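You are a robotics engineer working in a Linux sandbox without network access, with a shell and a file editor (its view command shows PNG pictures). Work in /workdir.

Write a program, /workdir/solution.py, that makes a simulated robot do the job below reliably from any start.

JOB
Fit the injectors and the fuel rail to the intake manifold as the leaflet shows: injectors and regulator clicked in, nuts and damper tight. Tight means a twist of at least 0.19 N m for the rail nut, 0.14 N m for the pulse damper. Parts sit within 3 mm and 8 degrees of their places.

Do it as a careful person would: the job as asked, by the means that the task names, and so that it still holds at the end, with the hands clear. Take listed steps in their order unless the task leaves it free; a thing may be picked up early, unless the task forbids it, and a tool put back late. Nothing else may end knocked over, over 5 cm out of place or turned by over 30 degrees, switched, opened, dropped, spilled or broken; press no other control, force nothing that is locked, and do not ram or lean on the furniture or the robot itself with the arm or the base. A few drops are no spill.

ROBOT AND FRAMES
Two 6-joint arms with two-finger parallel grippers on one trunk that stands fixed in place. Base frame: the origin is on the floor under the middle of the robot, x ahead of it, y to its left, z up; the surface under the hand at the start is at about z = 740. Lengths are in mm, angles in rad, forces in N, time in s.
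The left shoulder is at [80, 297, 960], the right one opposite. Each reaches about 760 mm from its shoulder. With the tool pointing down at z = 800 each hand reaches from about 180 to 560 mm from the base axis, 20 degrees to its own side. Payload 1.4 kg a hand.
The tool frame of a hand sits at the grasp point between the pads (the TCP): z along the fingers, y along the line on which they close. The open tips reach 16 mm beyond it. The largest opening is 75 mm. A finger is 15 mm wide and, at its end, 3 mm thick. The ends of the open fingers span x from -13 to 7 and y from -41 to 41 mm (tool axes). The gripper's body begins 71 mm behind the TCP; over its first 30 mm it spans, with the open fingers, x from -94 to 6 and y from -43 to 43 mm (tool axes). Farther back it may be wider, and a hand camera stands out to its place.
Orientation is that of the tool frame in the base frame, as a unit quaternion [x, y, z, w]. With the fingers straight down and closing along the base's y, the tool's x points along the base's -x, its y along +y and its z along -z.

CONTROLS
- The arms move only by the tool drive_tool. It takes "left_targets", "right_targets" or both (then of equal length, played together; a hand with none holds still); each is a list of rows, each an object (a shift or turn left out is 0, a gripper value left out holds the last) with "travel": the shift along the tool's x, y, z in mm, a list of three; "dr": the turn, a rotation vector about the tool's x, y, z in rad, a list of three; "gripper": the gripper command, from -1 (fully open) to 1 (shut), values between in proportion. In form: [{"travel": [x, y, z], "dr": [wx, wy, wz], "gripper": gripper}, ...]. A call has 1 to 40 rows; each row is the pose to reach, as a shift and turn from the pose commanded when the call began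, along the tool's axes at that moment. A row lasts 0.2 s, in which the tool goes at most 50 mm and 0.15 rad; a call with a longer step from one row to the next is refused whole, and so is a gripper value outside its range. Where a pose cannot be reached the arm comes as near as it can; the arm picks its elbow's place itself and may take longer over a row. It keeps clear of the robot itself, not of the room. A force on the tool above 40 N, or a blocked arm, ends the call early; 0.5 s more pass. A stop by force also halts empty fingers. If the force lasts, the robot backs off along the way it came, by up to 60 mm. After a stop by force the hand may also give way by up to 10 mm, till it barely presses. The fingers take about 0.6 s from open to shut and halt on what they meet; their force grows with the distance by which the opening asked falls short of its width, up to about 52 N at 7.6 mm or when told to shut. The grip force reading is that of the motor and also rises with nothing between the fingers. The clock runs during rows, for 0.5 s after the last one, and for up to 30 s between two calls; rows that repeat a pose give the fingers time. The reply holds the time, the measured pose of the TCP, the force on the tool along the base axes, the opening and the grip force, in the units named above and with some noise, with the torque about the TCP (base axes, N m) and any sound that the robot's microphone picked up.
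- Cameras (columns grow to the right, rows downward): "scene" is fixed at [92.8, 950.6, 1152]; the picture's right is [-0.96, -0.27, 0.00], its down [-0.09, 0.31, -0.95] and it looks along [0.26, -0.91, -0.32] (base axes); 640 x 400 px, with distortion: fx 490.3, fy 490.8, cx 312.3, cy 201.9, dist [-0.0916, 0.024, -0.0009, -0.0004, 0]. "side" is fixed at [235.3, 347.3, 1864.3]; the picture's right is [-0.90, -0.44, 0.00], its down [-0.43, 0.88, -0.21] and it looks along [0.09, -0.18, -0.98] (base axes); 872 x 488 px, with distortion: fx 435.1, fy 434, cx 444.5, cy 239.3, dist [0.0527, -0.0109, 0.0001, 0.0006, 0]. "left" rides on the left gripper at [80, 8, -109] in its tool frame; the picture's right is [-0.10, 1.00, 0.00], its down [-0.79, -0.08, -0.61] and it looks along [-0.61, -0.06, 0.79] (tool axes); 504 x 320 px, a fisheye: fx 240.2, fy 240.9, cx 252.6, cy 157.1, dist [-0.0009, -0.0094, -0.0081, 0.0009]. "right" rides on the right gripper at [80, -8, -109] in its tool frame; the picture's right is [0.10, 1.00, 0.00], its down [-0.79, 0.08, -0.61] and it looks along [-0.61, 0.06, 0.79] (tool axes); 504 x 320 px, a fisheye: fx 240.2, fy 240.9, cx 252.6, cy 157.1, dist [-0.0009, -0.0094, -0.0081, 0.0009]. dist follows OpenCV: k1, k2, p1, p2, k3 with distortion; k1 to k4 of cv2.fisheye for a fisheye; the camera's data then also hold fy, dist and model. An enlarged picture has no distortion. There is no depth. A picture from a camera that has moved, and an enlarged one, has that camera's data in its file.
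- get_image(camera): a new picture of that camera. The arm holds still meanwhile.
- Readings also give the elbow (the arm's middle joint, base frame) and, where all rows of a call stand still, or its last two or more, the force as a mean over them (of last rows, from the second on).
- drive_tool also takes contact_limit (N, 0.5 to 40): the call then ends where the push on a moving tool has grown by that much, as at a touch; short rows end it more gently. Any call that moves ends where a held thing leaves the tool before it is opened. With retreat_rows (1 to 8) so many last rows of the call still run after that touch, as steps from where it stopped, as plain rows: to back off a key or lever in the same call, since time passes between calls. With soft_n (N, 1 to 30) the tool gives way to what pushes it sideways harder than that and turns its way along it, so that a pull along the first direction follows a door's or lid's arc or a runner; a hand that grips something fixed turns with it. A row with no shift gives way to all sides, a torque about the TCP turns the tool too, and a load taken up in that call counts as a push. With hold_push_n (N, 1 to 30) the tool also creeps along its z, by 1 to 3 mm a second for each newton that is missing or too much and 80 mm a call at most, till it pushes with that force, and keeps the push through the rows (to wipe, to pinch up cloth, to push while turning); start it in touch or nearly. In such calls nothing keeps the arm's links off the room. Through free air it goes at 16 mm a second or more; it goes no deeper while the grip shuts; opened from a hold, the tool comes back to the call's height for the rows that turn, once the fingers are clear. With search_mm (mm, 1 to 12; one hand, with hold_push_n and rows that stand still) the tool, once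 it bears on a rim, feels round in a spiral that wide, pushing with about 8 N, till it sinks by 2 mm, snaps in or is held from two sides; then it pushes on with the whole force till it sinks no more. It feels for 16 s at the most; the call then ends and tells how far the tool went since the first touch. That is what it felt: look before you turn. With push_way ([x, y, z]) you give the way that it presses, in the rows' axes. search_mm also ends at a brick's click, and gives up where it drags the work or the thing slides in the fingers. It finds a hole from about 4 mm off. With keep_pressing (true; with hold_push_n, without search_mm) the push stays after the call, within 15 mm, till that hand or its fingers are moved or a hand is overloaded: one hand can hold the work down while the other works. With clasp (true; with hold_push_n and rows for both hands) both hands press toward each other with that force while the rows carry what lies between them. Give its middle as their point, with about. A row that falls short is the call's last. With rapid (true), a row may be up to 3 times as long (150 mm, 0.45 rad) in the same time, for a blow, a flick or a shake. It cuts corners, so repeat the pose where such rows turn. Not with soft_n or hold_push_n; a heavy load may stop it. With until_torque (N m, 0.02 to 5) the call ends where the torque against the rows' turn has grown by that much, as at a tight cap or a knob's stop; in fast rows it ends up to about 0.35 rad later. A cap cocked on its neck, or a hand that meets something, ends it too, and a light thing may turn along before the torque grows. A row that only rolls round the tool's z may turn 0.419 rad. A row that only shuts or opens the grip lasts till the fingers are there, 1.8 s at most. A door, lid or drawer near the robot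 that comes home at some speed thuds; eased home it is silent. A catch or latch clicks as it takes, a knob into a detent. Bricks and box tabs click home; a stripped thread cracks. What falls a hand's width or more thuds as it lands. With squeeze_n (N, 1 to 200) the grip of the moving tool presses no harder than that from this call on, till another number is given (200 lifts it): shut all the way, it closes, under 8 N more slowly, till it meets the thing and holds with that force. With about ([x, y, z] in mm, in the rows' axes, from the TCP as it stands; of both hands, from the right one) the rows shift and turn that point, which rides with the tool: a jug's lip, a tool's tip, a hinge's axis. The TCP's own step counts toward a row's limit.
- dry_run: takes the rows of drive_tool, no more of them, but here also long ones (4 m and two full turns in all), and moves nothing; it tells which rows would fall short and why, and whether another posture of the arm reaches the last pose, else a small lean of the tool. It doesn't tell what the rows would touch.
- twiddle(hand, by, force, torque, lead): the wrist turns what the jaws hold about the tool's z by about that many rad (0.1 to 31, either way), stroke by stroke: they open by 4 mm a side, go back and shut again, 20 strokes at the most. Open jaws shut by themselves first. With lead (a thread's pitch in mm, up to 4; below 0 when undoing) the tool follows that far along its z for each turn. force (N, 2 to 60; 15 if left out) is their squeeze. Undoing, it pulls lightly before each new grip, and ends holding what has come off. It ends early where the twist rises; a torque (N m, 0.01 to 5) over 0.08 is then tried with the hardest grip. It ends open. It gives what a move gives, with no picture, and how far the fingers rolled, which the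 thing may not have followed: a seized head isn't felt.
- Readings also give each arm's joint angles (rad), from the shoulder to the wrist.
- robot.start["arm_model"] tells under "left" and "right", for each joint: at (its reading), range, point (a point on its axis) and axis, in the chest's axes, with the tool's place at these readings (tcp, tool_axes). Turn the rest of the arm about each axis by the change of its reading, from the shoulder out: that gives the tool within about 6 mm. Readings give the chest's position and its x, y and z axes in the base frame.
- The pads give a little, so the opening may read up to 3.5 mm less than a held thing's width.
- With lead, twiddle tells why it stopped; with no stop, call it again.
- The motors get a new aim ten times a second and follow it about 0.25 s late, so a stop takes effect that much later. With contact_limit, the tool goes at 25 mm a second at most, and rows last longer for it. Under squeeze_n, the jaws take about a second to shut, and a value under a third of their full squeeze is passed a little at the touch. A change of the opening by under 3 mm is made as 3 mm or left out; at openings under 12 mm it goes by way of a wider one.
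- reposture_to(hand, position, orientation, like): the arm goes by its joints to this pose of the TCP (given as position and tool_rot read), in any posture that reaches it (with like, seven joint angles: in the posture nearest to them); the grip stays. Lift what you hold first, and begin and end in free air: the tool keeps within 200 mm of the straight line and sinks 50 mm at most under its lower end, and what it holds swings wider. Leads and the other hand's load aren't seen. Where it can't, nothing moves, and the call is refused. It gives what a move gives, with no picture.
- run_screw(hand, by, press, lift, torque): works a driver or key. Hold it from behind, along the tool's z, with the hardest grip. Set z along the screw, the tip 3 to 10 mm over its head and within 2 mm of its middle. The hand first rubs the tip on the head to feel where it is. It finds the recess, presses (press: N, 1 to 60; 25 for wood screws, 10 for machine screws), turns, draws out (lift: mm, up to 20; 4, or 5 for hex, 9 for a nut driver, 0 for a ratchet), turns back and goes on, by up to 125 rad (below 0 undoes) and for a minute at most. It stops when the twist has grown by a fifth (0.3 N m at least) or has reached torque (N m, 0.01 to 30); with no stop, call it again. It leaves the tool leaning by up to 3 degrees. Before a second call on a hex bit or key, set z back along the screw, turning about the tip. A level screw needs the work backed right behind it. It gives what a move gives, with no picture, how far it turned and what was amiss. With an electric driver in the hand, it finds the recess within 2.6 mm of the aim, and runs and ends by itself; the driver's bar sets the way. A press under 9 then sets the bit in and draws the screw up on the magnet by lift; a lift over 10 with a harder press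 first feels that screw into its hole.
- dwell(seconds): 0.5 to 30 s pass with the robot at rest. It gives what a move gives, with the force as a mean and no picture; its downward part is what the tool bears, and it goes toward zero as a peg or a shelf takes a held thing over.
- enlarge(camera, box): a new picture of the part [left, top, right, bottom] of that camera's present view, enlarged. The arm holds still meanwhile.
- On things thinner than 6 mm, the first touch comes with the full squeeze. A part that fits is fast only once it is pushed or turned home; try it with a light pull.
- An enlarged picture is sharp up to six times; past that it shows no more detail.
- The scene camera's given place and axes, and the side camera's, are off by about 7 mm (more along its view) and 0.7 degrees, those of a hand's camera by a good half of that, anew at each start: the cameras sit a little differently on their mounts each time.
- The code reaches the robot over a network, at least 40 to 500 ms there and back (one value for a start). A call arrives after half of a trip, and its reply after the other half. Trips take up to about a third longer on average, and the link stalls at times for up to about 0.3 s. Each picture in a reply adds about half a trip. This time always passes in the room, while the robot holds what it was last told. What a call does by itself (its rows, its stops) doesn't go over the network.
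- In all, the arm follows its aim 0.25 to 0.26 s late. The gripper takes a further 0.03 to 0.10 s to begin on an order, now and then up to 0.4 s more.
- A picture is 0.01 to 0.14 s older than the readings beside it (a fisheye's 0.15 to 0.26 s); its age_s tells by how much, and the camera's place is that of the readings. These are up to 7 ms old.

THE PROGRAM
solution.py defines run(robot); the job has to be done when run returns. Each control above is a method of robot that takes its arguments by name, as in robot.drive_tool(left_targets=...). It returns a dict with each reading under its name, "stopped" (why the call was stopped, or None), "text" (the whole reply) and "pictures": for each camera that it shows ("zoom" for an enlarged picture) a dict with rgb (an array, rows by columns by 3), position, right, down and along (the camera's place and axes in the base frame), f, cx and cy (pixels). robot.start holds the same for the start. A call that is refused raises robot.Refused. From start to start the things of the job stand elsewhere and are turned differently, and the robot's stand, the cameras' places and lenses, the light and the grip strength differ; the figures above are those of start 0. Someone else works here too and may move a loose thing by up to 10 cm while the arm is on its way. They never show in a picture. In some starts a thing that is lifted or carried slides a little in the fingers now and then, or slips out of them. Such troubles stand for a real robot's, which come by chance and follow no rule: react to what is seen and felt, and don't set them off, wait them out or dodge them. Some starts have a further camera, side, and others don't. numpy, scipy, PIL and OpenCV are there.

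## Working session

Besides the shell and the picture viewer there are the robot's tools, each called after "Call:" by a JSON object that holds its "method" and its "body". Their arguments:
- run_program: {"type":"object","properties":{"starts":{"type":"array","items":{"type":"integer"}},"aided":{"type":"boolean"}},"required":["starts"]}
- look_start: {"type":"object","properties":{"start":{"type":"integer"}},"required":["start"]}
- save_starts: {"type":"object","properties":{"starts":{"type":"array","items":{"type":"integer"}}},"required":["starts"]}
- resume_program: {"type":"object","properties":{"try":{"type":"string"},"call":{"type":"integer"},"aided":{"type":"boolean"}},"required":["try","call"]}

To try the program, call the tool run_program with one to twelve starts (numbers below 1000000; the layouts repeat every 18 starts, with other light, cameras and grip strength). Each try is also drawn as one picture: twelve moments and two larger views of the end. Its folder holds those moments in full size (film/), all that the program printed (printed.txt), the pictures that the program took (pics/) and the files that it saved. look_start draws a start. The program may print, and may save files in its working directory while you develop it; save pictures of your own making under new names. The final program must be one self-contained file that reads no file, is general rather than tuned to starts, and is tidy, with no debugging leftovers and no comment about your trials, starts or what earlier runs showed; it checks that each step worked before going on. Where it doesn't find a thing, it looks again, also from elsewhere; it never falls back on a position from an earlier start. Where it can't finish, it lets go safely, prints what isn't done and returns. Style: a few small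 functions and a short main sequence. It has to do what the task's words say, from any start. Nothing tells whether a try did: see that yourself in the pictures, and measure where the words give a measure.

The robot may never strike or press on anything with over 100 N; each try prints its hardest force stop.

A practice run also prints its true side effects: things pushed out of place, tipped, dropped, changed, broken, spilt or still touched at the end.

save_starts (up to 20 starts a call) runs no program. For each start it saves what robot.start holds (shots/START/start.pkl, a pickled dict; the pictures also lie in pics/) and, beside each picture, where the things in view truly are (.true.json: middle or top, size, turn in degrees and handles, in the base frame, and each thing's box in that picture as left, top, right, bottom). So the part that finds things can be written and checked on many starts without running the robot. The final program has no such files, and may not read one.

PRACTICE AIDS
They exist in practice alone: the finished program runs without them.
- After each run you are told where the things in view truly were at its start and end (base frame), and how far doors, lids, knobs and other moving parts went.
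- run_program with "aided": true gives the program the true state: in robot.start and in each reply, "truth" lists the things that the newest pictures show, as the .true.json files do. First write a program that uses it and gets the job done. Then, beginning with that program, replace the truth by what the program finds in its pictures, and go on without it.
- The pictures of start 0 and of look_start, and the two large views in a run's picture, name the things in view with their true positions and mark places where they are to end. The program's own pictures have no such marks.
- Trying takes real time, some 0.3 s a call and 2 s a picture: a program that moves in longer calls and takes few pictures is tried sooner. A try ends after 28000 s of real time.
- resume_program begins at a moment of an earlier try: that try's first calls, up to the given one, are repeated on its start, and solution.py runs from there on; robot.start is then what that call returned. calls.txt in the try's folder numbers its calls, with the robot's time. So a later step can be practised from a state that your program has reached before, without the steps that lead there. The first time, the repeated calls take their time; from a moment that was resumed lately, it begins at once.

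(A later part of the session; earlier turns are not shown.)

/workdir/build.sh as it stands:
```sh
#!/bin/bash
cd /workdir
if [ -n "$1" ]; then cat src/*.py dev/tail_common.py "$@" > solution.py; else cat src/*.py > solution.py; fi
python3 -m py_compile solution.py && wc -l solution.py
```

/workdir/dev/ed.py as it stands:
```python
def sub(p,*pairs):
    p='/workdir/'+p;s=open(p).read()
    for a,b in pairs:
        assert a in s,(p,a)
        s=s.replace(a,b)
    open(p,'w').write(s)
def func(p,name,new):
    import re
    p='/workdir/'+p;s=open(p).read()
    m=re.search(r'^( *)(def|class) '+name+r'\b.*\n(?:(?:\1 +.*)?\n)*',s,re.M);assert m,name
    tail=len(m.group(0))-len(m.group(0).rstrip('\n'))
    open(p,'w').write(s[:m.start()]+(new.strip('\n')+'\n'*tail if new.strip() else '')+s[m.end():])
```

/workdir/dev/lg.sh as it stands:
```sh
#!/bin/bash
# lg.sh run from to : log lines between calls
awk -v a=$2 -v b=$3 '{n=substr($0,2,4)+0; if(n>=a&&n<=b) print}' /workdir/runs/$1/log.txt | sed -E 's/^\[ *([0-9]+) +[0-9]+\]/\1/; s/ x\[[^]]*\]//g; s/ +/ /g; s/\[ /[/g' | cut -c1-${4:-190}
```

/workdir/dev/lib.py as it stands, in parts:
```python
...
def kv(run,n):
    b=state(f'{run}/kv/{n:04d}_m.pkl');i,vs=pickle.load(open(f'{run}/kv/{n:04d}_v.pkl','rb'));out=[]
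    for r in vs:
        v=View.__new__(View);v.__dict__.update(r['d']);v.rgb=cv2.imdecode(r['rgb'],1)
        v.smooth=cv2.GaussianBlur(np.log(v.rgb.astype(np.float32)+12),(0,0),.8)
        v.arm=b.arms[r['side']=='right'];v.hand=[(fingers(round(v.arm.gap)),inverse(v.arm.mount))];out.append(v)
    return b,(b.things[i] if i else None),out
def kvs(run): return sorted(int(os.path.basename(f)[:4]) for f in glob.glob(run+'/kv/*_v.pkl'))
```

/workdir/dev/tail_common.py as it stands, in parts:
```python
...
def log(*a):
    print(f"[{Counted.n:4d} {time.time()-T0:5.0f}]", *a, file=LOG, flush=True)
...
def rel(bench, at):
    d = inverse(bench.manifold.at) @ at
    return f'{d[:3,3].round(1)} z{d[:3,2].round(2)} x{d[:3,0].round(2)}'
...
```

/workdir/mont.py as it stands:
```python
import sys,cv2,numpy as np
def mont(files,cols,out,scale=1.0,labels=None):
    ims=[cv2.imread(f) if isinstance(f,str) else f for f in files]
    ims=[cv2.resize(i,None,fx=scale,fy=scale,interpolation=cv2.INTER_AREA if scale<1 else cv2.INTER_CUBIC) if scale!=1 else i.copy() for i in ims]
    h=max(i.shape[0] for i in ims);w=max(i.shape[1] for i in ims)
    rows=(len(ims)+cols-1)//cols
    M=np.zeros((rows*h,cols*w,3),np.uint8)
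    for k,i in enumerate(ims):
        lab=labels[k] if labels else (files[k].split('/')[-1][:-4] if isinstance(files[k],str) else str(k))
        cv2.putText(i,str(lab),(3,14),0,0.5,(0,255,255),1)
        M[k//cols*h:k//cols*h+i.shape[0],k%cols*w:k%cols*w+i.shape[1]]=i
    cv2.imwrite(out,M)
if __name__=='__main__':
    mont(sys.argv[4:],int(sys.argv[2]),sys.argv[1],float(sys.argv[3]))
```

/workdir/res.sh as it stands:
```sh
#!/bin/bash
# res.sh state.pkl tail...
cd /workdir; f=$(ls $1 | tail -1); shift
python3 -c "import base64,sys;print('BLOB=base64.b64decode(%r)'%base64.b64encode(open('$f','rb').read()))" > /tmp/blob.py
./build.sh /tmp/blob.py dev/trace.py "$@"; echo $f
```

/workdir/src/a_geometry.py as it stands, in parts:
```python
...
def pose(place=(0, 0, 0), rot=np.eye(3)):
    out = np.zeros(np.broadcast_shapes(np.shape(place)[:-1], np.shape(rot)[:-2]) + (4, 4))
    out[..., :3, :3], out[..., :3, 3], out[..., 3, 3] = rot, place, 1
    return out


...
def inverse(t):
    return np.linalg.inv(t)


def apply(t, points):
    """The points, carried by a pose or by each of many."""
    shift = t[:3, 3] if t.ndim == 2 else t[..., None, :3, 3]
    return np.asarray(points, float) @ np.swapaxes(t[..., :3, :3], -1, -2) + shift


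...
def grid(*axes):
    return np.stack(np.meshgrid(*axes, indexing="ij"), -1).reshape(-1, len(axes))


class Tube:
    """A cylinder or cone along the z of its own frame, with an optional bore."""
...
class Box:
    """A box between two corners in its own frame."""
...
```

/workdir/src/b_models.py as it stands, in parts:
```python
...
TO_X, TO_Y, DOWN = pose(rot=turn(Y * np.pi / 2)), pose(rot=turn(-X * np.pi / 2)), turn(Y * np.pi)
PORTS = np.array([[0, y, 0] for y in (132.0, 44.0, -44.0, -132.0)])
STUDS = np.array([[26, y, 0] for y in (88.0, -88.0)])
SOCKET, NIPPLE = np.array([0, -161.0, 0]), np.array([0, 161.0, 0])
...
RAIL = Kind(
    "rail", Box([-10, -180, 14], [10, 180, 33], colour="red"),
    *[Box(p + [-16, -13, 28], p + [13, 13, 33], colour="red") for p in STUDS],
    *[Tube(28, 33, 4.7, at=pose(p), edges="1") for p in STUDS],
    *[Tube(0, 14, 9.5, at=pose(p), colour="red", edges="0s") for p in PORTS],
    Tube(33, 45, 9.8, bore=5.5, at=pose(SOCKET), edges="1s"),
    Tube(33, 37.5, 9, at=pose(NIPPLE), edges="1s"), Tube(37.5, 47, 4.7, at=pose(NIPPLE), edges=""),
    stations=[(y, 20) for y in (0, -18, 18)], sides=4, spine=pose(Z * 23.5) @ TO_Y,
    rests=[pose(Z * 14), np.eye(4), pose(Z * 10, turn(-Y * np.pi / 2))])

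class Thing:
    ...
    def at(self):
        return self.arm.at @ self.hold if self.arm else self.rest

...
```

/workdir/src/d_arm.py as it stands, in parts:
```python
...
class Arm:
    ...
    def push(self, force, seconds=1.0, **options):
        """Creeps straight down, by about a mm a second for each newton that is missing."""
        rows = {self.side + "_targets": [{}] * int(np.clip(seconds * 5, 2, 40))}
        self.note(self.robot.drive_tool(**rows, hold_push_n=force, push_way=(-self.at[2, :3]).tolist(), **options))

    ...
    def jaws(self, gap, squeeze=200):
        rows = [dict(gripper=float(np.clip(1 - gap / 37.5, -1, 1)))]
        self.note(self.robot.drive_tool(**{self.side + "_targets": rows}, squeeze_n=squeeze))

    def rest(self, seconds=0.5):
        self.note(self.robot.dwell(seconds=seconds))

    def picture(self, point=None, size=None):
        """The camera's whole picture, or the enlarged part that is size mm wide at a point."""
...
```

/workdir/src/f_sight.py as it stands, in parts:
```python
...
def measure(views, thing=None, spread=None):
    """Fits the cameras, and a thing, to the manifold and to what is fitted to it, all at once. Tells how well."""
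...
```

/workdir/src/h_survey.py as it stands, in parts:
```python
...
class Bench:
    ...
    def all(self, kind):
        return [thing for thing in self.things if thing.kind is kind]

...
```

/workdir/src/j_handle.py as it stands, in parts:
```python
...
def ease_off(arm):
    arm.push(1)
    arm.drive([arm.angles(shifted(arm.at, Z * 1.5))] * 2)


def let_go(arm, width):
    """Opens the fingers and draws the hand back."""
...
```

```bash
cd /workdir && python3 - <<'E'
import sys;sys.path.insert(0,'dev')
from ed import *
sub('src/b_models.py',('''    "rail", Box([-10, -180, 14], [10, 180, 33], colour="red"),
    *[Box(p + [-16, -13, 28], p + [13, 13, 33], colour="red") for p in STUDS],
    *[Tube(28, 33, 4.7, at=pose(p), edges="1") for p in STUDS],
    *[Tube(0, 14, 9.5, at=pose(p), colour="red", edges="0s") for p in PORTS],
    Tube(33, 45, 9.8, bore=5.5, at=pose(SOCKET), edges="1s"),
    Tube(33, 37.5, 9, at=pose(NIPPLE), edges="1s"), Tube(37.5, 47, 4.7, at=pose(NIPPLE), edges=""),
    stations=[(y, 20) for y in (0, -18, 18)], sides=4, spine=pose(Z * 23.5) @ TO_Y,
''','''    "rail", Box([-9.7, -180, 15.8], [9.7, 180, 32.6], colour="red", edges="z"),
    Box([-8.5, -180, 14.6], [8.5, 180, 33.8], colour="red", edges="x"),
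    *[Tube(-180, 180, 1.2, at=pose(p) @ TO_Y, colour="red", edges="s") for p in grid([-8.5, 8.5], [0], [15.8, 32.6])],
    *[Box(p + [-16.3, -13, 28.5], p + [13.2, 13, 33.8], colour="red") for p in STUDS],
    *[Tube(28.5, 33.8, 4.7, at=pose(p), edges="1") for p in STUDS],
    *[Tube(0, 14.6, 9.6, at=pose(p), colour="red", edges="0s") for p in PORTS],
    Tube(33.8, 45, 9.8, bore=5.5, at=pose(SOCKET), edges="1s"),
    Tube(33.8, 37.1, 9, at=pose(NIPPLE), edges="1s"), Tube(37.1, 47, 4.7, at=pose(NIPPLE), edges=""),
    stations=[(y, 20) for y in (0, -18, 18)], sides=4, spine=pose(Z * 24) @ TO_Y,
'''))
E
cat > /tmp/t.py <<'E'
import sys;sys.path.insert(0,'dev')
from lib import *
import lib
for n in (1133,1142,1151,1162,1169,1276,1350,1187,1289,1364):
    b,t,vs=kv('runs/032_start3',n);a=t.arm
    if a:
        def roll(): return np.degrees(np.arcsin(t.hold[1,2]))
        r0=roll();q=measure(vs,t);q=measure(vs,t);r1=roll()
        print(n,f'roll in hand {r0:.1f} -> {r1:.1f} q {q:.2f} world',lib.rel(b,t.at)[:42],'tool',np.degrees(a.at[2,1]).round(1))
    else: q=measure(vs,t,[2,2,3,.1,.1,.05]);print(n,f'{q:.2f}',lib.rel(b,t.at)[:42])
for run in ('027_start0','029_start0'):
  for n in kvs('runs/'+run):
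    b,t,vs=kv('runs/'+run,n);measure(vs,t,None if t.arm else [2,2,3,.1,.1,.05]);q=measure(vs,t,None if t.arm else [2,2,3,.1,.1,.05]);r=b.all(RAIL)[0]
    print(n,t.kind.name,bool(t.arm),f'{q:.2f}',lib.rel(b,r.at)[:42],apply(inverse(r.at),t.at[:3,3]).round(1))
E
python3 /tmp/t.py
```

```text
1133 roll in hand -0.2 -> -0.6 q 0.49 world [  1.6  -4.6 140.8] z[-0.01  0.03  1.  ] x tool -1.1
1142 roll in hand -1.5 -> 0.6 q 0.54 world [  0.9   0.3 127.6] z[-0.02  0.    1.  ] x tool -0.6
1151 roll in hand -1.8 -> 0.5 q 0.57 world [  1.9   0.4 122.5] z[-0.04  0.    1.  ] x tool -1.8
1162 roll in hand -2.1 -> 0.7 q 0.58 world [  1.6  -1.  120.8] z[-0.05  0.    1.  ] x tool -2.1
1169 roll in hand -2.3 -> 0.7 q 0.58 world [  1.9  -0.  122.1] z[-0.05  0.    1.  ] x tool -2.2
1276 roll in hand 0.0 -> 1.2 q 0.59 world [  1.2   0.3 121.8] z[-0.01 -0.    1.  ] x tool 0.7
1350 roll in hand -0.9 -> 1.8 q 0.56 world [  1.8  -0.3 123.2] z[-0.02 -0.    1.  ] x tool 0.5
1187 0.53 [  0.7  -0.4 101.2] z[-0.11  0.    0.99] x
1289 0.52 [  1.4  -0.1 101.3] z[-0.09  0.01  1.  ] x
1364 0.49 [  0.7  -0.1 102.7] z[-0.  0.  1.] x[ 1. -
1331 regulator True 0.62 [  1.3   1.  102.1] z[0. 0. 1.] x[ 1. -0.  [   0.7 -161.6   43.9]
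1338 regulator True 0.63 [  1.4   1.  102.2] z[-0.  0.  1.] x[ 1. - [   0.2 -160.6   37.5]
1346 regulator True 0.63 [  1.4   1.  102.2] z[-0.  0.  1.] x[1. 0. [   0.4 -160.7   37.2]
1354 regulator True 0.62 [  1.6   0.8 102.1] z[-0.01  0.    1.  ] x [  -0.1 -160.2   36.2]
1364 regulator False 0.63 [  1.2   0.9 102.5] z[-0.01  0.    1.  ] x [   0.2 -160.2   36.3]
1388 damper True 0.62 [  1.   -0.6 103.1] z[-0.01  0.    1.  ] x [  2.2 164.2  56.6]
1399 damper True 0.63 [  0.6  -0.4 102.3] z[-0.01  0.01  1.  ] x [ -1.2 160.5  47.9]
1407 damper True 0.63 [  0.9  -0.8 103. ] z[-0.  0.  1.] x[ 1. - [ -2.2 160.8  48.4]
1418 damper True 0.62 [  0.9  -0.7 102.9] z[-0.  0.  1.] x[ 1. - [  0.2 160.7  51.9]
1431 damper False 0.72 [  1.4   0.4 103.2] z[-0.02  0.    1.  ] x [  0.1 160.1  43.8]
1454 damper False 0.72 [  2.2   0.4 101.6] z[-0.06  0.01  1.  ] x [ -1.1 159.4  45.2]
1474 damper False 0.68 [ -0.1  -0.4 102.8] z[-0.01  0.01  1.  ] x [ -1.1 161.1  41.8]
```

```bash
cd /workdir && cat > dev/r2.py <<'E'
def T(b):
    tr=b.arms[0].robot.truth
    return ' '.join(f"{t['name'][5:8]}{t['centre']}{t['yaw']:.0f}/{t['tilt']}".replace('.0','').replace(' ','') for t in tr if t['name'] in('fuel rail','fuel injector'))
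def body(b):
    a=b.arms[1];t=a.load
    a.jaws(0,5);a.rest();log(a.gap,a.reply['right_grip_force']);a.other.picture();log(T(b))
    for i in range(12):
        a.push(3,1.5)
        log(i,'M',a.moment,'gap',a.gap,a.reply['right_grip_force'])
        a.other.picture();log('     ',T(b))
        if t.at[2,3]<740+101: break
    ease_off(a);let_go(a,20);a.other.picture();log('     ',T(b))
E
./res.sh 'runs/032_start3/st/1169*' dev/r2.py
```

```text
2136 solution.py
runs/032_start3/st/1169_lined.pkl
```

Call:
{"method": "resume_program", "body": {"try": "runs/032_start3", "call": 1169, "aided": true}}

```text
start 3: the program ran to its end; ended at 1486 s after 32 calls; force stops 0; side effects: none; picture: runs/034_start3/film.png
truly, at the start (base frame, mm): injector seal middle [292.0, 249.0, 772.0], turned -90.0 degrees; injector seal middle [315.0, 217.0, 772.0], turned -90.0 degrees; injector seal middle [291.0, 185.0, 772.0], turned -90.0 degrees; injector seal middle [315.0, 153.0, 772.0], turned -90.0 degrees; rail spacer middle [393.0, -436.0, 783.0], turned -67.0 degrees; rail spacer middle [412.0, -482.0, 783.0], turned -67.0 degrees; fuel rail middle [316.0, -67.0, 777.0], turned -92.0 degrees; fuel injector middle [606.0, 303.0, 749.0], turned -21.0 degrees; fuel injector middle [443.0, 336.0, 749.0], turned -158.0 degrees; fuel injector middle [538.0, 180.0, 749.0], turned 179.0 degrees; fuel injector middle [437.0, 109.0, 753.0], turned 69.0 degrees; rail nut middle [448.0, -413.0, 771.0], turned -67.0 degrees; rail nut middle [468.0, -459.0, 771.0], turned -67.0 degrees; pressure regulator middle [283.0, -328.0, 758.0], turned 69.0 degrees; pulse damper middle [457.0, -510.0, 781.0], turned -67.0 degrees; rail rest middle [302.0, -66.0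, 754.0], turned -92.0 degrees
truly, at the end (base frame, mm): injector seal middle [425.0, -232.0, 789.0], turned 177.0 degrees; injector seal middle [425.0, -56.0, 789.0], turned 118.0 degrees; injector seal middle [425.0, -144.0, 789.0], turned 50.0 degrees; injector seal middle [425.0, 32.0, 789.0], turned -11.0 degrees; rail spacer middle [452.0, -188.0, 855.0], turned 14.0 degrees; rail spacer middle [451.0, -12.0, 855.0], turned -7.0 degrees; fuel rail middle [439.0, -100.0, 867.0], turned -90.0 degrees; fuel injector middle [416.0, 32.0, 816.0], turned -90.0 degrees; fuel injector middle [416.0, -232.0, 816.0], turned -89.0 degrees; fuel injector middle [416.0, -56.0, 816.0], turned -91.0 degrees; fuel injector middle [416.0, -144.0, 816.0], turned -89.0 degrees; rail nut middle [448.0, -413.0, 771.0], turned -67.0 degrees; rail nut middle [468.0, -459.0, 771.0], turned -67.0 degrees; pressure regulator middle [283.0, -328.0, 758.0], turned 69.0 degrees; pulse damper middle [457.0, -510.0, 781.0], turned -67.0 degrees; rail rest middle [302.0, -66.0, 754.0], turned -92.0 degrees
```

```bash
cd /workdir; dev/lg.sh 034_start3 0 9999 200
```

```text
1171 20.0 6.6
1172 rai[438,-100,887]-90/4 inj[416,32,816]-90/0 inj[416,-232,816]-89/0 inj[416,-56,816]-91/0 inj[416,-144,816]-89/0
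1173 push3 r F [-0.1 -1. -1.7] gap 20.0 load [0.7 0.2 116.3] z[-0. -0. 1.]
1173 0 M [0.01 0.06 -0.02] gap 20.0 6.1
1174 rai[439,-99,882]-90/4 inj[416,32,816]-90/0 inj[416,-232,816]-89/0 inj[416,-56,816]-91/0 inj[416,-144,816]-89/0
1175 push3 r F [1.1 0.3 0.9] gap 20.0 load [1.2 -0.5 112.1] z[-0. -0. 1.]
1175 1 M [-0.05 0.1 -0.01] gap 20.0 6.1
1176 rai[439,-99,878]-90/4 inj[416,32,816]-90/0 inj[416,-232,816]-89/0 inj[416,-56,816]-91/0 inj[416,-144,816]-89/0
1177 push3 r F [1. 0.9 1.6] gap 20.0 load [0.9 -0.3 112. ] z[-0. -0. 1.]
1177 2 M [-0.02 0.14 -0.02] gap 20.0 6.3
1178 rai[439,-99,878]-90/4 inj[416,32,816]-90/0 inj[416,-232,816]-89/0 inj[416,-56,816]-91/0 inj[416,-144,816]-89/0
1179 push3 r F [0.2 0. 2.3] gap 20.0 load [0.9 0.1 111.5] z[-0. -0. 1.]
1179 3 M [-0.02 0.13 -0.01] gap 20.0 6.4
1180 rai[439,-99,878]-90/4 inj[416,32,816]-90/0 inj[416,-232,816]-89/0 inj[416,-56,816]-91/0 inj[416,-144,816]-89/0
1181 push3 r F [-0.5 -0.5 1.7] gap 20.0 load [0.9 0.1 111.5] z[-0. -0. 1.]
1181 4 M [-0.02 0.12 -0.05] gap 20.0 6.1
1182 rai[439,-99,877]-90/4 inj[416,32,816]-90/0 inj[416,-232,816]-89/0 inj[416,-56,816]-91/0 inj[416,-144,816]-89/0
1183 push3 r F [1.5 0.4 3.3] gap 20.0 load [1. -0.2 111.4] z[-0. -0. 1.]
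1183 5 M [-0.01 0.17 -0.03] gap 20.0 6.0
1184 rai[439,-99,877]-90/4 inj[416,32,816]-90/0 inj[416,-232,816]-89/0 inj[416,-56,816]-91/0 inj[416,-144,816]-89/0
1185 push3 r F [0.8 -0.2 2.7] gap 20.0 load [1. -0.3 111.4] z[-0. -0. 1.]
1185 6 M [-0.04 0.09 -0.05] gap 20.0 6.1
1186 rai[439,-99,877]-90/4 inj[416,32,816]-90/0 inj[416,-232,816]-89/0 inj[416,-56,816]-91/0 inj[416,-144,816]-89/0
1187 push3 r F [0.5 -0.2 2.1] gap 20.0 load [0.9 -0.2 111.4] z[-0. -0. 1.]
1187 7 M [-0.02 0.12 -0.02] gap 20.0 5.8
1188 rai[439,-99,877]-90/4 inj[416,32,816]-90/0 inj[416,-232,816]-89/0 inj[416,-56,816]-91/0 inj[416,-144,816]-89/0
1189 push3 r F [1.6 0.7 3.5] gap 20.0 load [1. -0.3 111.3] z[-0. -0. 1.]
1189 8 M [0.02 0.08 -0.03] gap 20.0 7.0
1190 rai[439,-99,877]-90/4 inj[416,32,816]-90/0 inj[416,-232,816]-89/0 inj[416,-56,816]-91/0 inj[416,-144,816]-89/0
1191 push3 r F [-1.8 -0.2 1.8] gap 20.0 load [0.8 0.1 111.2] z[-0. -0.01 1. ]
1191 9 M [-0.02 0.11 -0.02] gap 20.0 6.0
1192 rai[439,-99,877]-90/4 inj[416,32,816]-90/0 inj[416,-232,816]-89/0 inj[416,-56,816]-91/0 inj[416,-144,816]-89/0
1193 push3 r F [2.9 0.9 3.1] gap 20.0 load [0.9 -0.3 111.1] z[-0. -0. 1.]
1193 10 M [0.01 0.16 -0.07] gap 20.0 5.8
1194 rai[439,-99,877]-90/4 inj[416,32,816]-90/0 inj[416,-232,816]-89/0 inj[416,-56,816]-91/0 inj[416,-144,816]-89/0
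1195 push3 r F [1.1 0.8 3.1] gap 20.0 load [0.9 -0.3 111.1] z[-0. -0. 1.]
1195 11 M [0.01 0.09 -0.05] gap 20.0 6.7
1196 rai[439,-99,877]-90/4 inj[416,32,816]-90/0 inj[416,-232,816]-89/0 inj[416,-56,816]-91/0 inj[416,-144,816]-89/0
1201 rai[439,-100,867]-90/3 inj[416,32,816]-90/0 inj[416,-232,816]-89/0 inj[416,-56,816]-91/0 inj[416,-144,816]-89/0
```

```bash
cd /workdir; ls; wc -l src/*; cat build.sh res.sh; cat src/a_geometry.py src/b_models.py
```

```text
__pycache__
base.py
build.sh
dev
kin.py
mont.py
pics
res.sh
runs
shots
solution.py
src
start0
t.py
  247 src/a_geometry.py
  154 src/b_models.py
  138 src/c_view.py
  190 src/d_arm.py
  147 src/e_routes.py
  140 src/f_sight.py
  165 src/g_find.py
  206 src/h_survey.py
  152 src/i_plan.py
  169 src/j_handle.py
   74 src/k_screw.py
  117 src/l_job.py
   77 src/m_main.py
 1976 total
#!/bin/bash
cd /workdir
if [ -n "$1" ]; then cat src/*.py dev/tail_common.py "$@" > solution.py; else cat src/*.py > solution.py; fi
python3 -m py_compile solution.py && wc -l solution.py
#!/bin/bash
# res.sh state.pkl tail...
cd /workdir; f=$(ls $1 | tail -1); shift
python3 -c "import base64,sys;print('BLOB=base64.b64decode(%r)'%base64.b64encode(open('$f','rb').read()))" > /tmp/blob.py
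./build.sh /tmp/blob.py dev/trace.py "$@"; echo $f
"""Fits seals, injectors, spacers, fuel rail, nuts, regulator and damper to the intake manifold.

Lengths are in mm, angles in rad, and poses are 4 x 4 matrices in the base frame.
"""
import contextlib
import functools
import itertools

import cv2
import numpy as np
from scipy import ndimage
from scipy.spatial import ConvexHull
from scipy.spatial.transform import Rotation

# ---------------------------------------------------------------- geometry

X, Y, Z = np.eye(3)
norm = np.linalg.norm


def unit(v):
    v = np.asarray(v, float)
    return v / np.maximum(norm(v, axis=-1, keepdims=True), 1e-9)


def turn(vector):
    return cv2.Rodrigues(np.asarray(vector, float))[0]


def turns(axis, angles):
    """Turns about one axis, by each of the angles."""
    cross, a = np.cross(np.eye(3), axis), np.asarray(angles)[..., None, None]
    return np.eye(3) + np.sin(a) * cross + (1 - np.cos(a)) * (cross @ cross)


def turn_vector(rot):
    return Rotation.from_matrix(rot[..., :3, :3]).as_rotvec()


def pose(place=(0, 0, 0), rot=np.eye(3)):
    out = np.zeros(np.broadcast_shapes(np.shape(place)[:-1], np.shape(rot)[:-2]) + (4, 4))
    out[..., :3, :3], out[..., :3, 3], out[..., 3, 3] = rot, place, 1
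    return out


def upright(place, yaw=0.0):
    return pose(place, turn(Z * yaw))


def inverse(t):
    return np.linalg.inv(t)


def apply(t, points):
    """The points, carried by a pose or by each of many."""
    shift = t[:3, 3] if t.ndim == 2 else t[..., None, :3, 3]
    return np.asarray(points, float) @ np.swapaxes(t[..., :3, :3], -1, -2) + shift


def shifted(t, shift):
    return pose(t[..., :3, 3] + shift, t[..., :3, :3])


def turned(t, vector, point):
    """The pose t, turned about a point of the frame that it is given in."""
    rot = turn(vector)
    return pose(point + rot @ (t[:3, 3] - point), rot @ t[:3, :3])


def nudged(t, step):
    """The pose t, shifted and turned along its own axes."""
    return t @ pose(step[:3], turn(step[3:]))


def difference(a, b):
    """The shift and turn along a's axes that lead to b."""
    d = inverse(a) @ b
    return np.concatenate([d[..., :3, 3], turn_vector(d)], -1)


def frame(place, z_axis, x_hint):
    z_axis = unit(z_axis)
    x_axis = unit(x_hint - z_axis * (z_axis @ x_hint))
    return pose(place, np.c_[x_axis, np.cross(z_axis, x_axis), z_axis])


def angle(a, b):
    return float(np.arccos(np.clip(unit(a) @ unit(b), -1, 1)))


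def wrap(a, period=2 * np.pi):
    return (a + period / 2) % period - period / 2


def yaw_of(t):
    return float(np.arctan2(t[1, 0], t[0, 0]))


def spaced(length, step):
    count = max(1, int(length / step))
    return (np.arange(count) + 0.5) / count


def grid(*axes):
    return np.stack(np.meshgrid(*axes, indexing="ij"), -1).reshape(-1, len(axes))


class Tube:
    """A cylinder or cone along the z of its own frame, with an optional bore."""

    def __init__(self, z0, z1, r0, r1=None, bore=0.0, at=np.eye(4), colour=None, edges="01s"):
        self.z0, self.z1, self.r0, self.r1 = z0, z1, r0, r0 if r1 is None else r1
        self.bore, self.at, self.back, self.colour, self.edges = bore, at, inverse(at), colour, edges
        r = max(self.r0, self.r1)
        self.corners = apply(at, grid([-r, r], [-r, r], [z0, z1]))
        self.middle, self.reach = self.corners.mean(0), np.hypot((z1 - z0) / 2, r)

    def distance(self, points):
        p = apply(self.back, points)
        r, z = np.hypot(p[..., 0], p[..., 1]), p[..., 2]
        side = r - self.r0 - (self.r1 - self.r0) * np.clip((z - self.z0) / (self.z1 - self.z0), 0, 1)
        if self.bore:
            side = np.maximum(side, self.bore - r)
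        end = np.maximum(self.z0 - z, z - self.z1)
        return np.minimum(np.maximum(side, end), 0) + np.hypot(np.maximum(side, 0), np.maximum(end, 0))

    def outline(self, eye, step):
        """Points and tangents of the rims (edges 0 and 1) and of the sides as the eye sees them (s)."""
        points, tangents = [np.zeros((0, 3))], [np.zeros((0, 3))]
        for key, z, outer in (("0", self.z0, self.r0), ("1", self.z1, self.r1)):
            for r in (outer, self.bore):
                if r and key in self.edges:
                    a = 2 * np.pi * spaced(max(2 * np.pi * round(r), 12 * step), step)
                    points.append(np.c_[r * np.cos(a), r * np.sin(a), np.full(len(a), z)])
                    tangents.append(np.c_[-np.sin(a), np.cos(a), 0 * a])
        e = apply(self.back, eye)
        level = self.r0 + (self.r1 - self.r0) * (e[2] - self.z0) / (self.z1 - self.z0)
        if "s" in self.edges and abs(level) < np.hypot(e[0], e[1]):
            for sign in (-1, 1):
                a = np.arctan2(e[1], e[0]) + sign * np.arccos(level / np.hypot(e[0], e[1]))
                out = np.array([np.cos(a), np.sin(a), 0])
                p, q = out * self.r0 + Z * self.z0, out * self.r1 + Z * self.z1
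                s = spaced(round(self.z1 - self.z0), step)[:, None]
                points.append(p + s * (q - p))
                tangents.append(unit(q - p) + 0 * s)
        return apply(self.at, np.vstack(points)), np.vstack(tangents) @ self.at[:3, :3].T


class Box:
    """A box between two corners in its own frame."""

    def __init__(self, low, high, at=np.eye(4), colour=None, edges="xyz"):
        self.half = (np.array(high, float) - low) / 2
        self.at = at @ pose(low + self.half)
        self.back, self.colour, self.edges = inverse(self.at), colour, edges
        self.corners = apply(self.at, grid(*np.c_[-self.half, self.half]))
        self.middle, self.reach = self.at[:3, 3], norm(self.half)

    def distance(self, points):
        d = np.abs(apply(self.back, points)) - self.half
        return np.minimum(d.max(-1), 0) + norm(np.maximum(d, 0), axis=-1)

    def outline(self, eye, step):
        """Points and tangents of the edges along the named axes."""
        points, tangents = [np.zeros((0, 3))], [np.zeros((0, 3))]
        for k in ["xyz".index(key) for key in self.edges]:
            s = 2 * spaced(round(2 * self.half[k]), step) - 1
            for a, b in itertools.product((-1, 1), repeat=2):
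                points.append(np.roll(np.c_[s, a + 0 * s, b + 0 * s], k, axis=1) * self.half)
                tangents.append(np.tile(np.eye(3)[k], (len(s), 1)))
        return apply(self.at, np.vstack(points)), np.vstack(tangents) @ self.at[:3, :3].T


class Hull:
    """The convex solid round some corners; its edges are the given pairs of them."""

    def __init__(self, corners, edges=(), colour=None):
        self.corners, self.edges, self.colour = np.array(corners, float), list(edges), colour
        self.planes = np.unique(ConvexHull(self.corners).equations.round(6), axis=0)
        self.middle = (self.corners.min(0) + self.corners.max(0)) / 2
        self.reach = norm(self.corners - self.middle, axis=1).max()

    def distance(self, points):
        return (points @ self.planes[:, :3].T + self.planes[:, 3]).max(-1)

    def outline(self, eye, step):
        points, tangents = [np.zeros((0, 3))], [np.zeros((0, 3))]
        for p, q in (self.corners[list(pair)] for pair in self.edges):
            s = spaced(round(norm(q - p)), step)[:, None]
            points.append(p + s * (q - p))
            tangents.append(unit(q - p) + 0 * s)
        return np.vstack(points), np.vstack(tangents)


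def hexagon(z0, z1, flats, colour=None):
    """A hexagonal prism with two of its corners on the x axis."""
    corners = [turn(Z * k * np.pi / 3) @ [flats / 3 ** 0.5, 0, z] for z in (z0, z1) for k in range(6)]
    return Hull(corners, [e for k in range(6) for e in ((k, k + 6), (k + 6, (k + 1) % 6 + 6))], colour)


class Shape(list):
    """The solids that a thing is made of."""

    def __init__(self, *solids):
        super().__init__(solids)
        self.boxes = np.array([[solid.corners.min(0), solid.corners.max(0)] for solid in solids])
        self.low, self.high = self.boxes[:, 0].min(0), self.boxes[:, 1].max(0)
        self.middle, self.reach = (self.low + self.high) / 2, norm(self.high - self.low) / 2

    def distance(self, points, limit=1e3):
        """How far the points lie outside, up to a limit."""
        out = np.full(len(points), float(limit))
        for solid, (low, high) in zip(self, self.boxes):
            near = np.flatnonzero(((points > low - limit) & (points < high + limit)).all(1))
            if len(near):
                out[near] = np.minimum(out[near], solid.distance(points[near]))
        return out

    def skin(self, step):
        """Points on the surface, about a step apart."""
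        points = grid(*[np.linspace(a - 1, b + 1, int((b - a) / step) + 2) for a, b in zip(self.low, self.high)])
        points = points[np.abs(self.distance(points)) < 0.6 * step]
        for _ in range(4):
            away = np.transpose([self.distance(points + e) - self.distance(points - e) for e in np.eye(3) * 0.05])
            points = points - unit(away) * self.distance(points)[:, None]
        return points

    def hides(self, points, eye):
        """Which of the points the shape hides from the eye; both are given in its frame."""
        out = np.zeros(len(points), bool)
        rays, length = unit(eye - points), norm(eye - points, axis=1)
        for solid in [self] + self:
            along = ((solid.middle - points) * rays).sum(1)
            miss = norm(points + along[:, None] * rays - solid.middle, axis=1)
            live = np.flatnonzero(~out & (miss < solid.reach) & (along > -solid.reach) & (along < length + solid.reach))
            if solid is self:
                if not len(live):
                    break
                continue
            gone = np.maximum(along[live] - solid.reach, 0.8)
            while len(live):
                d = solid.distance(points[live] + gone[:, None] * rays[live])
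                out[live[d < -0.15]] = True
                gone = gone + np.maximum(d, 0.7 + 0.03 * np.minimum(gone, 50))
                keep = (d >= -0.15) & (gone < np.minimum(along[live] + solid.reach, length[live]))
                live, gone = live[keep], gone[keep]
        return out


# ---------------------------------------------------------------- the things, as solids

TABLE = 740.0
TO_X, TO_Y, DOWN = pose(rot=turn(Y * np.pi / 2)), pose(rot=turn(-X * np.pi / 2)), turn(Y * np.pi)
PORTS = np.array([[0, y, 0] for y in (132.0, 44.0, -44.0, -132.0)])
STUDS = np.array([[26, y, 0] for y in (88.0, -88.0)])
SOCKET, NIPPLE = np.array([0, -161.0, 0]), np.array([0, 161.0, 0])
PORT_FLOOR, PORT_TOP, BOSS_TOP, STUD_TOP, BOARD_TOP = 42.5, 47.0, 97.0, 148.0, 26.0
PINCH = np.array([1.0, 0, 10.0])


@functools.lru_cache(maxsize=None)
def fingers(gap):
    tip = [[7, 0, 15.5], [7, 2.75, 15.5], [9.6, 6.7, -16], [7, 0, -16], [-5, 0, 15.5], [-5, 2.75, 15.5],
           [-23.4, 0.2, -8], [-15, 5.7, -16]]
    blade = [[7, 0, -16], [9.6, 6.7, -16], [12.6, 19.7, -52], [7, 2.2, -52], [-23.4, 0.2, -8], [-41.6, 1.6, -28],
             [-50, 8, -52], [-50, 12, -52]]
    root = [[-41, 2, -29], [-41, 7, -30], [-93, 3, -51], [-93, 16, -52], [-93, 3, -63], [-93, 22, -63], [7, 3, -63],
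            [10, 23, -63], [7, 3, -52], [10, 20, -52]]
    pieces = (tip, [(0, 1), (1, 2), (0, 4), (4, 6)]), (blade, [(1, 2), (4, 5)]), (root, [])
    return Shape(*[Hull((corners + Y * (gap / 2 + 0.2)) * [1, side, 1], edges)
                   for corners, edges in pieces for side in (1, -1)], Box([-95, -44, -88], [12, 44, -63], edges=""))


HAND_BODY = Shape(Tube(-195, -88, 29, at=pose([-43, 0, 0])), Box([-126, -29, -205], [-70, 29, -150]),
                  Box([-20, -9, -124], [80, 9, -116]), Box([75, -19, -133], [101, 19, -107]))
STAND = Shape(Box([-70, -432, 700], [170, 432, 865]), Tube(865, 1900, 45, at=pose([0, 0, 0])))


class Kind:
    """What is known of a kind of thing.

    It is gripped across its spine's z at one of the stations (height, width), from one of so many sides.
    Twins are the turns that leave it as it is; rests are the poses in which it lies on a level.
    """

    def __init__(self, name, *solids, stations=(), sides=1, spine=np.eye(4), twins=(np.eye(4),), rests=(np.eye(4),),
                 squeeze=200):
        self.name, self.shape, self.squeeze = name, Shape(*solids), squeeze
        self.stations, self.sides, self.spine = stations, sides, spine
        self.twins, self.rests = np.array(twins), rests
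        self.colour = next((solid.colour for solid in solids if solid.colour), None)

    def paint(self):
        """Some points within the parts that have the kind's colour."""
        painted = Shape(*[solid for solid in self.shape if solid.colour])
        points = np.random.default_rng(0).uniform(painted.low, painted.high, (4000, 3))
        return points[painted.distance(points) < 0][:50]

    def skin(self):
        return self.shape.skin(np.clip(self.shape.reach / 7, 4, 12))


def spun(count):
    return pose(rot=turns(Z, np.arange(count) * 2 * np.pi / count))


def either_way_up(height):
    return np.concatenate([spun(24), spun(24) @ pose(Z * height, DOWN)])


def lying(height, slope=0.0, roll=0.0):
    """The pose of a thing whose z points along x and rises by the slope."""
    return pose(Z * height, turn(Y * (np.pi / 2 - slope)) @ turn(Z * roll))


MANIFOLD = Kind(
    "manifold",
    Box([-40, -196, 0], [148, 196, 5], edges="xy"), Box([-39.5, -60.4, 5], [-23.7, 60.4, 5.3], edges="xy"),
    Box([-21, -169, 5], [21, 169, 37], edges=""), Tube(-182, 150, 30, at=pose([112, 0, 37.6]) @ TO_Y, edges=""),
    *[Tube(37, PORT_TOP, 16.5, bore=11.5, at=pose(p), edges="1") for p in PORTS],
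    *[Tube(0, 95, 15, at=frame(p + Z * 21, [100, -0.12 * p[1], 15], Z), edges="") for p in PORTS],
    *[Tube(45, BOSS_TOP, 12.5, 10.5, at=pose(p), edges="1s") for p in STUDS],
    *[Tube(BOSS_TOP, STUD_TOP - 1, 3.9, at=pose(p), edges="s") for p in STUDS],
    *[Tube(STUD_TOP - 1, STUD_TOP, 3.9, 2.9, at=pose(p), edges="1") for p in STUDS],
    *[Tube(5, 9.5, 5.5, at=pose([x, y, 0]), edges="1") for x in (-29, 137) for y in (-185, 185)])
SEAL_BOARD = Kind(
    "seal board", Box([-105, -65, 0], [105, 65, BOARD_TOP], colour="wood"),
    *[Tube(20, BOARD_TOP, 5.5, at=pose([x, y, 0]), edges="1") for x in (-10, 62) for y in (-32, 32)])
FITTINGS_BOARD = Kind(
    "fittings board", Box([-105, -75, 0], [105, 75, BOARD_TOP], colour="wood"),
    Tube(20, BOARD_TOP, 5.5, at=pose([70, 43, 0]), edges="1"))
RAIL_REST = Kind("rail rest", Box([-24, -110, 0], [24, 110, 8], colour="wood"),
                 *[Box([-20, y - 18, 8], [20, y + 18, 28], colour="wood") for y in (-88, 88)], twins=spun(2))
LEAFLET = Kind("leaflet", Box([0, -215, 0], [2, 215, 305], at=pose(rot=turn(Y * 0.45)), colour="white", edges="yz"))
DRIVER = Kind("nut driver", Tube(0, 30, 8, edges=""), Tube(30, 106, 14, colour="yellow", edges="1s"), twins=spun(24))
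SEAL = Kind(
    "seal", Tube(0.8, 12.2, 11, bore=5.1, colour="orange"), Tube(0, 13, 10.2, bore=5.9, colour="orange", edges="01"),
    stations=[(13, 22), (10, 22)], twins=either_way_up(13), rests=[np.eye(4), lying(11)], squeeze=6)
SPACER = Kind(
    "spacer", Tube(0, 34, 9.3, bore=5.1, colour="black"),
    stations=[(27, 18.6), (19, 18.6)], twins=either_way_up(34), rests=[np.eye(4), lying(9.3)])
NUT = Kind(
    "nut", Tube(0, 1.2, 8.5, colour="gold", edges="1"), hexagon(1.2, 10, 13, "gold"), Tube(9, 10, 4.15, edges="1"),
    stations=[(10.5, 13)], twins=spun(6), rests=[np.eye(4), pose(Z * 10, DOWN), lying(8.3, -0.22, np.pi / 6)])
DAMPER = Kind(
    "damper", Tube(0, 10, 10.5, edges=""), Tube(10, 11.7, 14.3, 15.7, edges=""), Tube(11.7, 23.3, 15.7),
    Tube(23.3, 25, 15.7, 14.3, edges=""), Tube(25, 28.3, 7.7, colour="dark", edges="0s"), Tube(28.3, 30, 7.7, 6.5, edges="1s"),
    stations=[(20, 31.4)], twins=spun(24), rests=[np.eye(4), pose(Z * 30, DOWN), lying(15.7)])
INJECTOR = Kind(
    "injector", Tube(0, 1.2, 3.3, 4.4, edges="0"), Tube(1.2, 19.7, 4.4, edges="s"), Tube(19.7, 34.2, 8.1, edges="0s"),
    Tube(34.2, 62.8, 10, colour="green"), Tube(62.8, 72.3, 5.2, edges="s"), Tube(72.3, 75.8, 5.5),
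    Tube(75.8, 80, 5.2, 3.5, edges="1s"),
    Box([-5.6, -7.6, 0], [5.6, 7.6, 26.5], at=pose(Z * 43.3, turn(-Y * 1.14)), colour="green"),
    stations=[(27, 16.2), (40, 20), (56, 20), (72, 11)], sides=16,
    rests=[lying(10, 0, side * 1.47) for side in (1, -1)])
REGULATOR = Kind(
    "regulator", Tube(0, 1, 3.9, 4.9, edges="0"), Tube(1, 10.2, 4.9, colour="gold", edges="s"),
    Tube(10.2, 12.75, 12.8, 15.2, edges="01s"), Tube(12.75, 21.1, 15.2, colour="gold", edges="s"),
    Tube(21.1, 25, 17.5, colour="gold"), Tube(25, 40.5, 14.2, colour="gold", edges="1s"),
    Tube(40.5, 43, 14.2, 11.4, edges="1s"), Tube(10, 32.5, 2.4, at=pose(Z * 36.4) @ TO_X, colour="gold", edges="1s"),
    stations=[(23, 35), (35, 28.4)], sides=16,
    rests=[lying(23, -0.23, roll) for roll in np.linspace(1.2, 2 * np.pi - 1.2, 9)] + [pose(Z * 43, DOWN)])
RAIL = Kind(
    "rail", Box([-9.7, -180, 15.8], [9.7, 180, 32.6], colour="red", edges="z"),
    Box([-8.5, -180, 14.6], [8.5, 180, 33.8], colour="red", edges="x"),
    *[Tube(-180, 180, 1.2, at=pose(p) @ TO_Y, colour="red", edges="s") for p in grid([-8.5, 8.5], [0], [15.8, 32.6])],
    *[Box(p + [-16.3, -13, 28.5], p + [13.2, 13, 33.8], colour="red") for p in STUDS],
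    *[Tube(28.5, 33.8, 4.7, at=pose(p), edges="1") for p in STUDS],
    *[Tube(0, 14.6, 9.6, at=pose(p), colour="red", edges="0s") for p in PORTS],
    Tube(33.8, 45, 9.8, bore=5.5, at=pose(SOCKET), edges="1s"),
    Tube(33.8, 37.1, 9, at=pose(NIPPLE), edges="1s"), Tube(37.1, 47, 4.7, at=pose(NIPPLE), edges=""),
    stations=[(y, 20) for y in (0, -18, 18)], sides=4, spine=pose(Z * 24) @ TO_Y,
    rests=[pose(Z * 14), np.eye(4), pose(Z * 10, turn(-Y * np.pi / 2))])


class Thing:
    """A thing in the room. While an arm holds it, hold is its pose in that tool's frame.

    Sunk is how far it must rise to be out of a seat.
    """

    def __init__(self, kind, at):
        self.kind, self.shape, self.rest = kind, kind.shape, at
        self.arm, self.hold, self.fitted, self.sunk = None, None, False, 0.0

    @property
    def at(self):
        return self.arm.at @ self.hold if self.arm else self.rest

    @property
    def middle(self):
        return apply(self.at, self.shape.middle)

    def put(self, at):
        """Takes note that the thing is seen at a pose."""
        if self.arm:
            self.arm.at = at @ inverse(self.hold)
        else:
            self.rest = at
```

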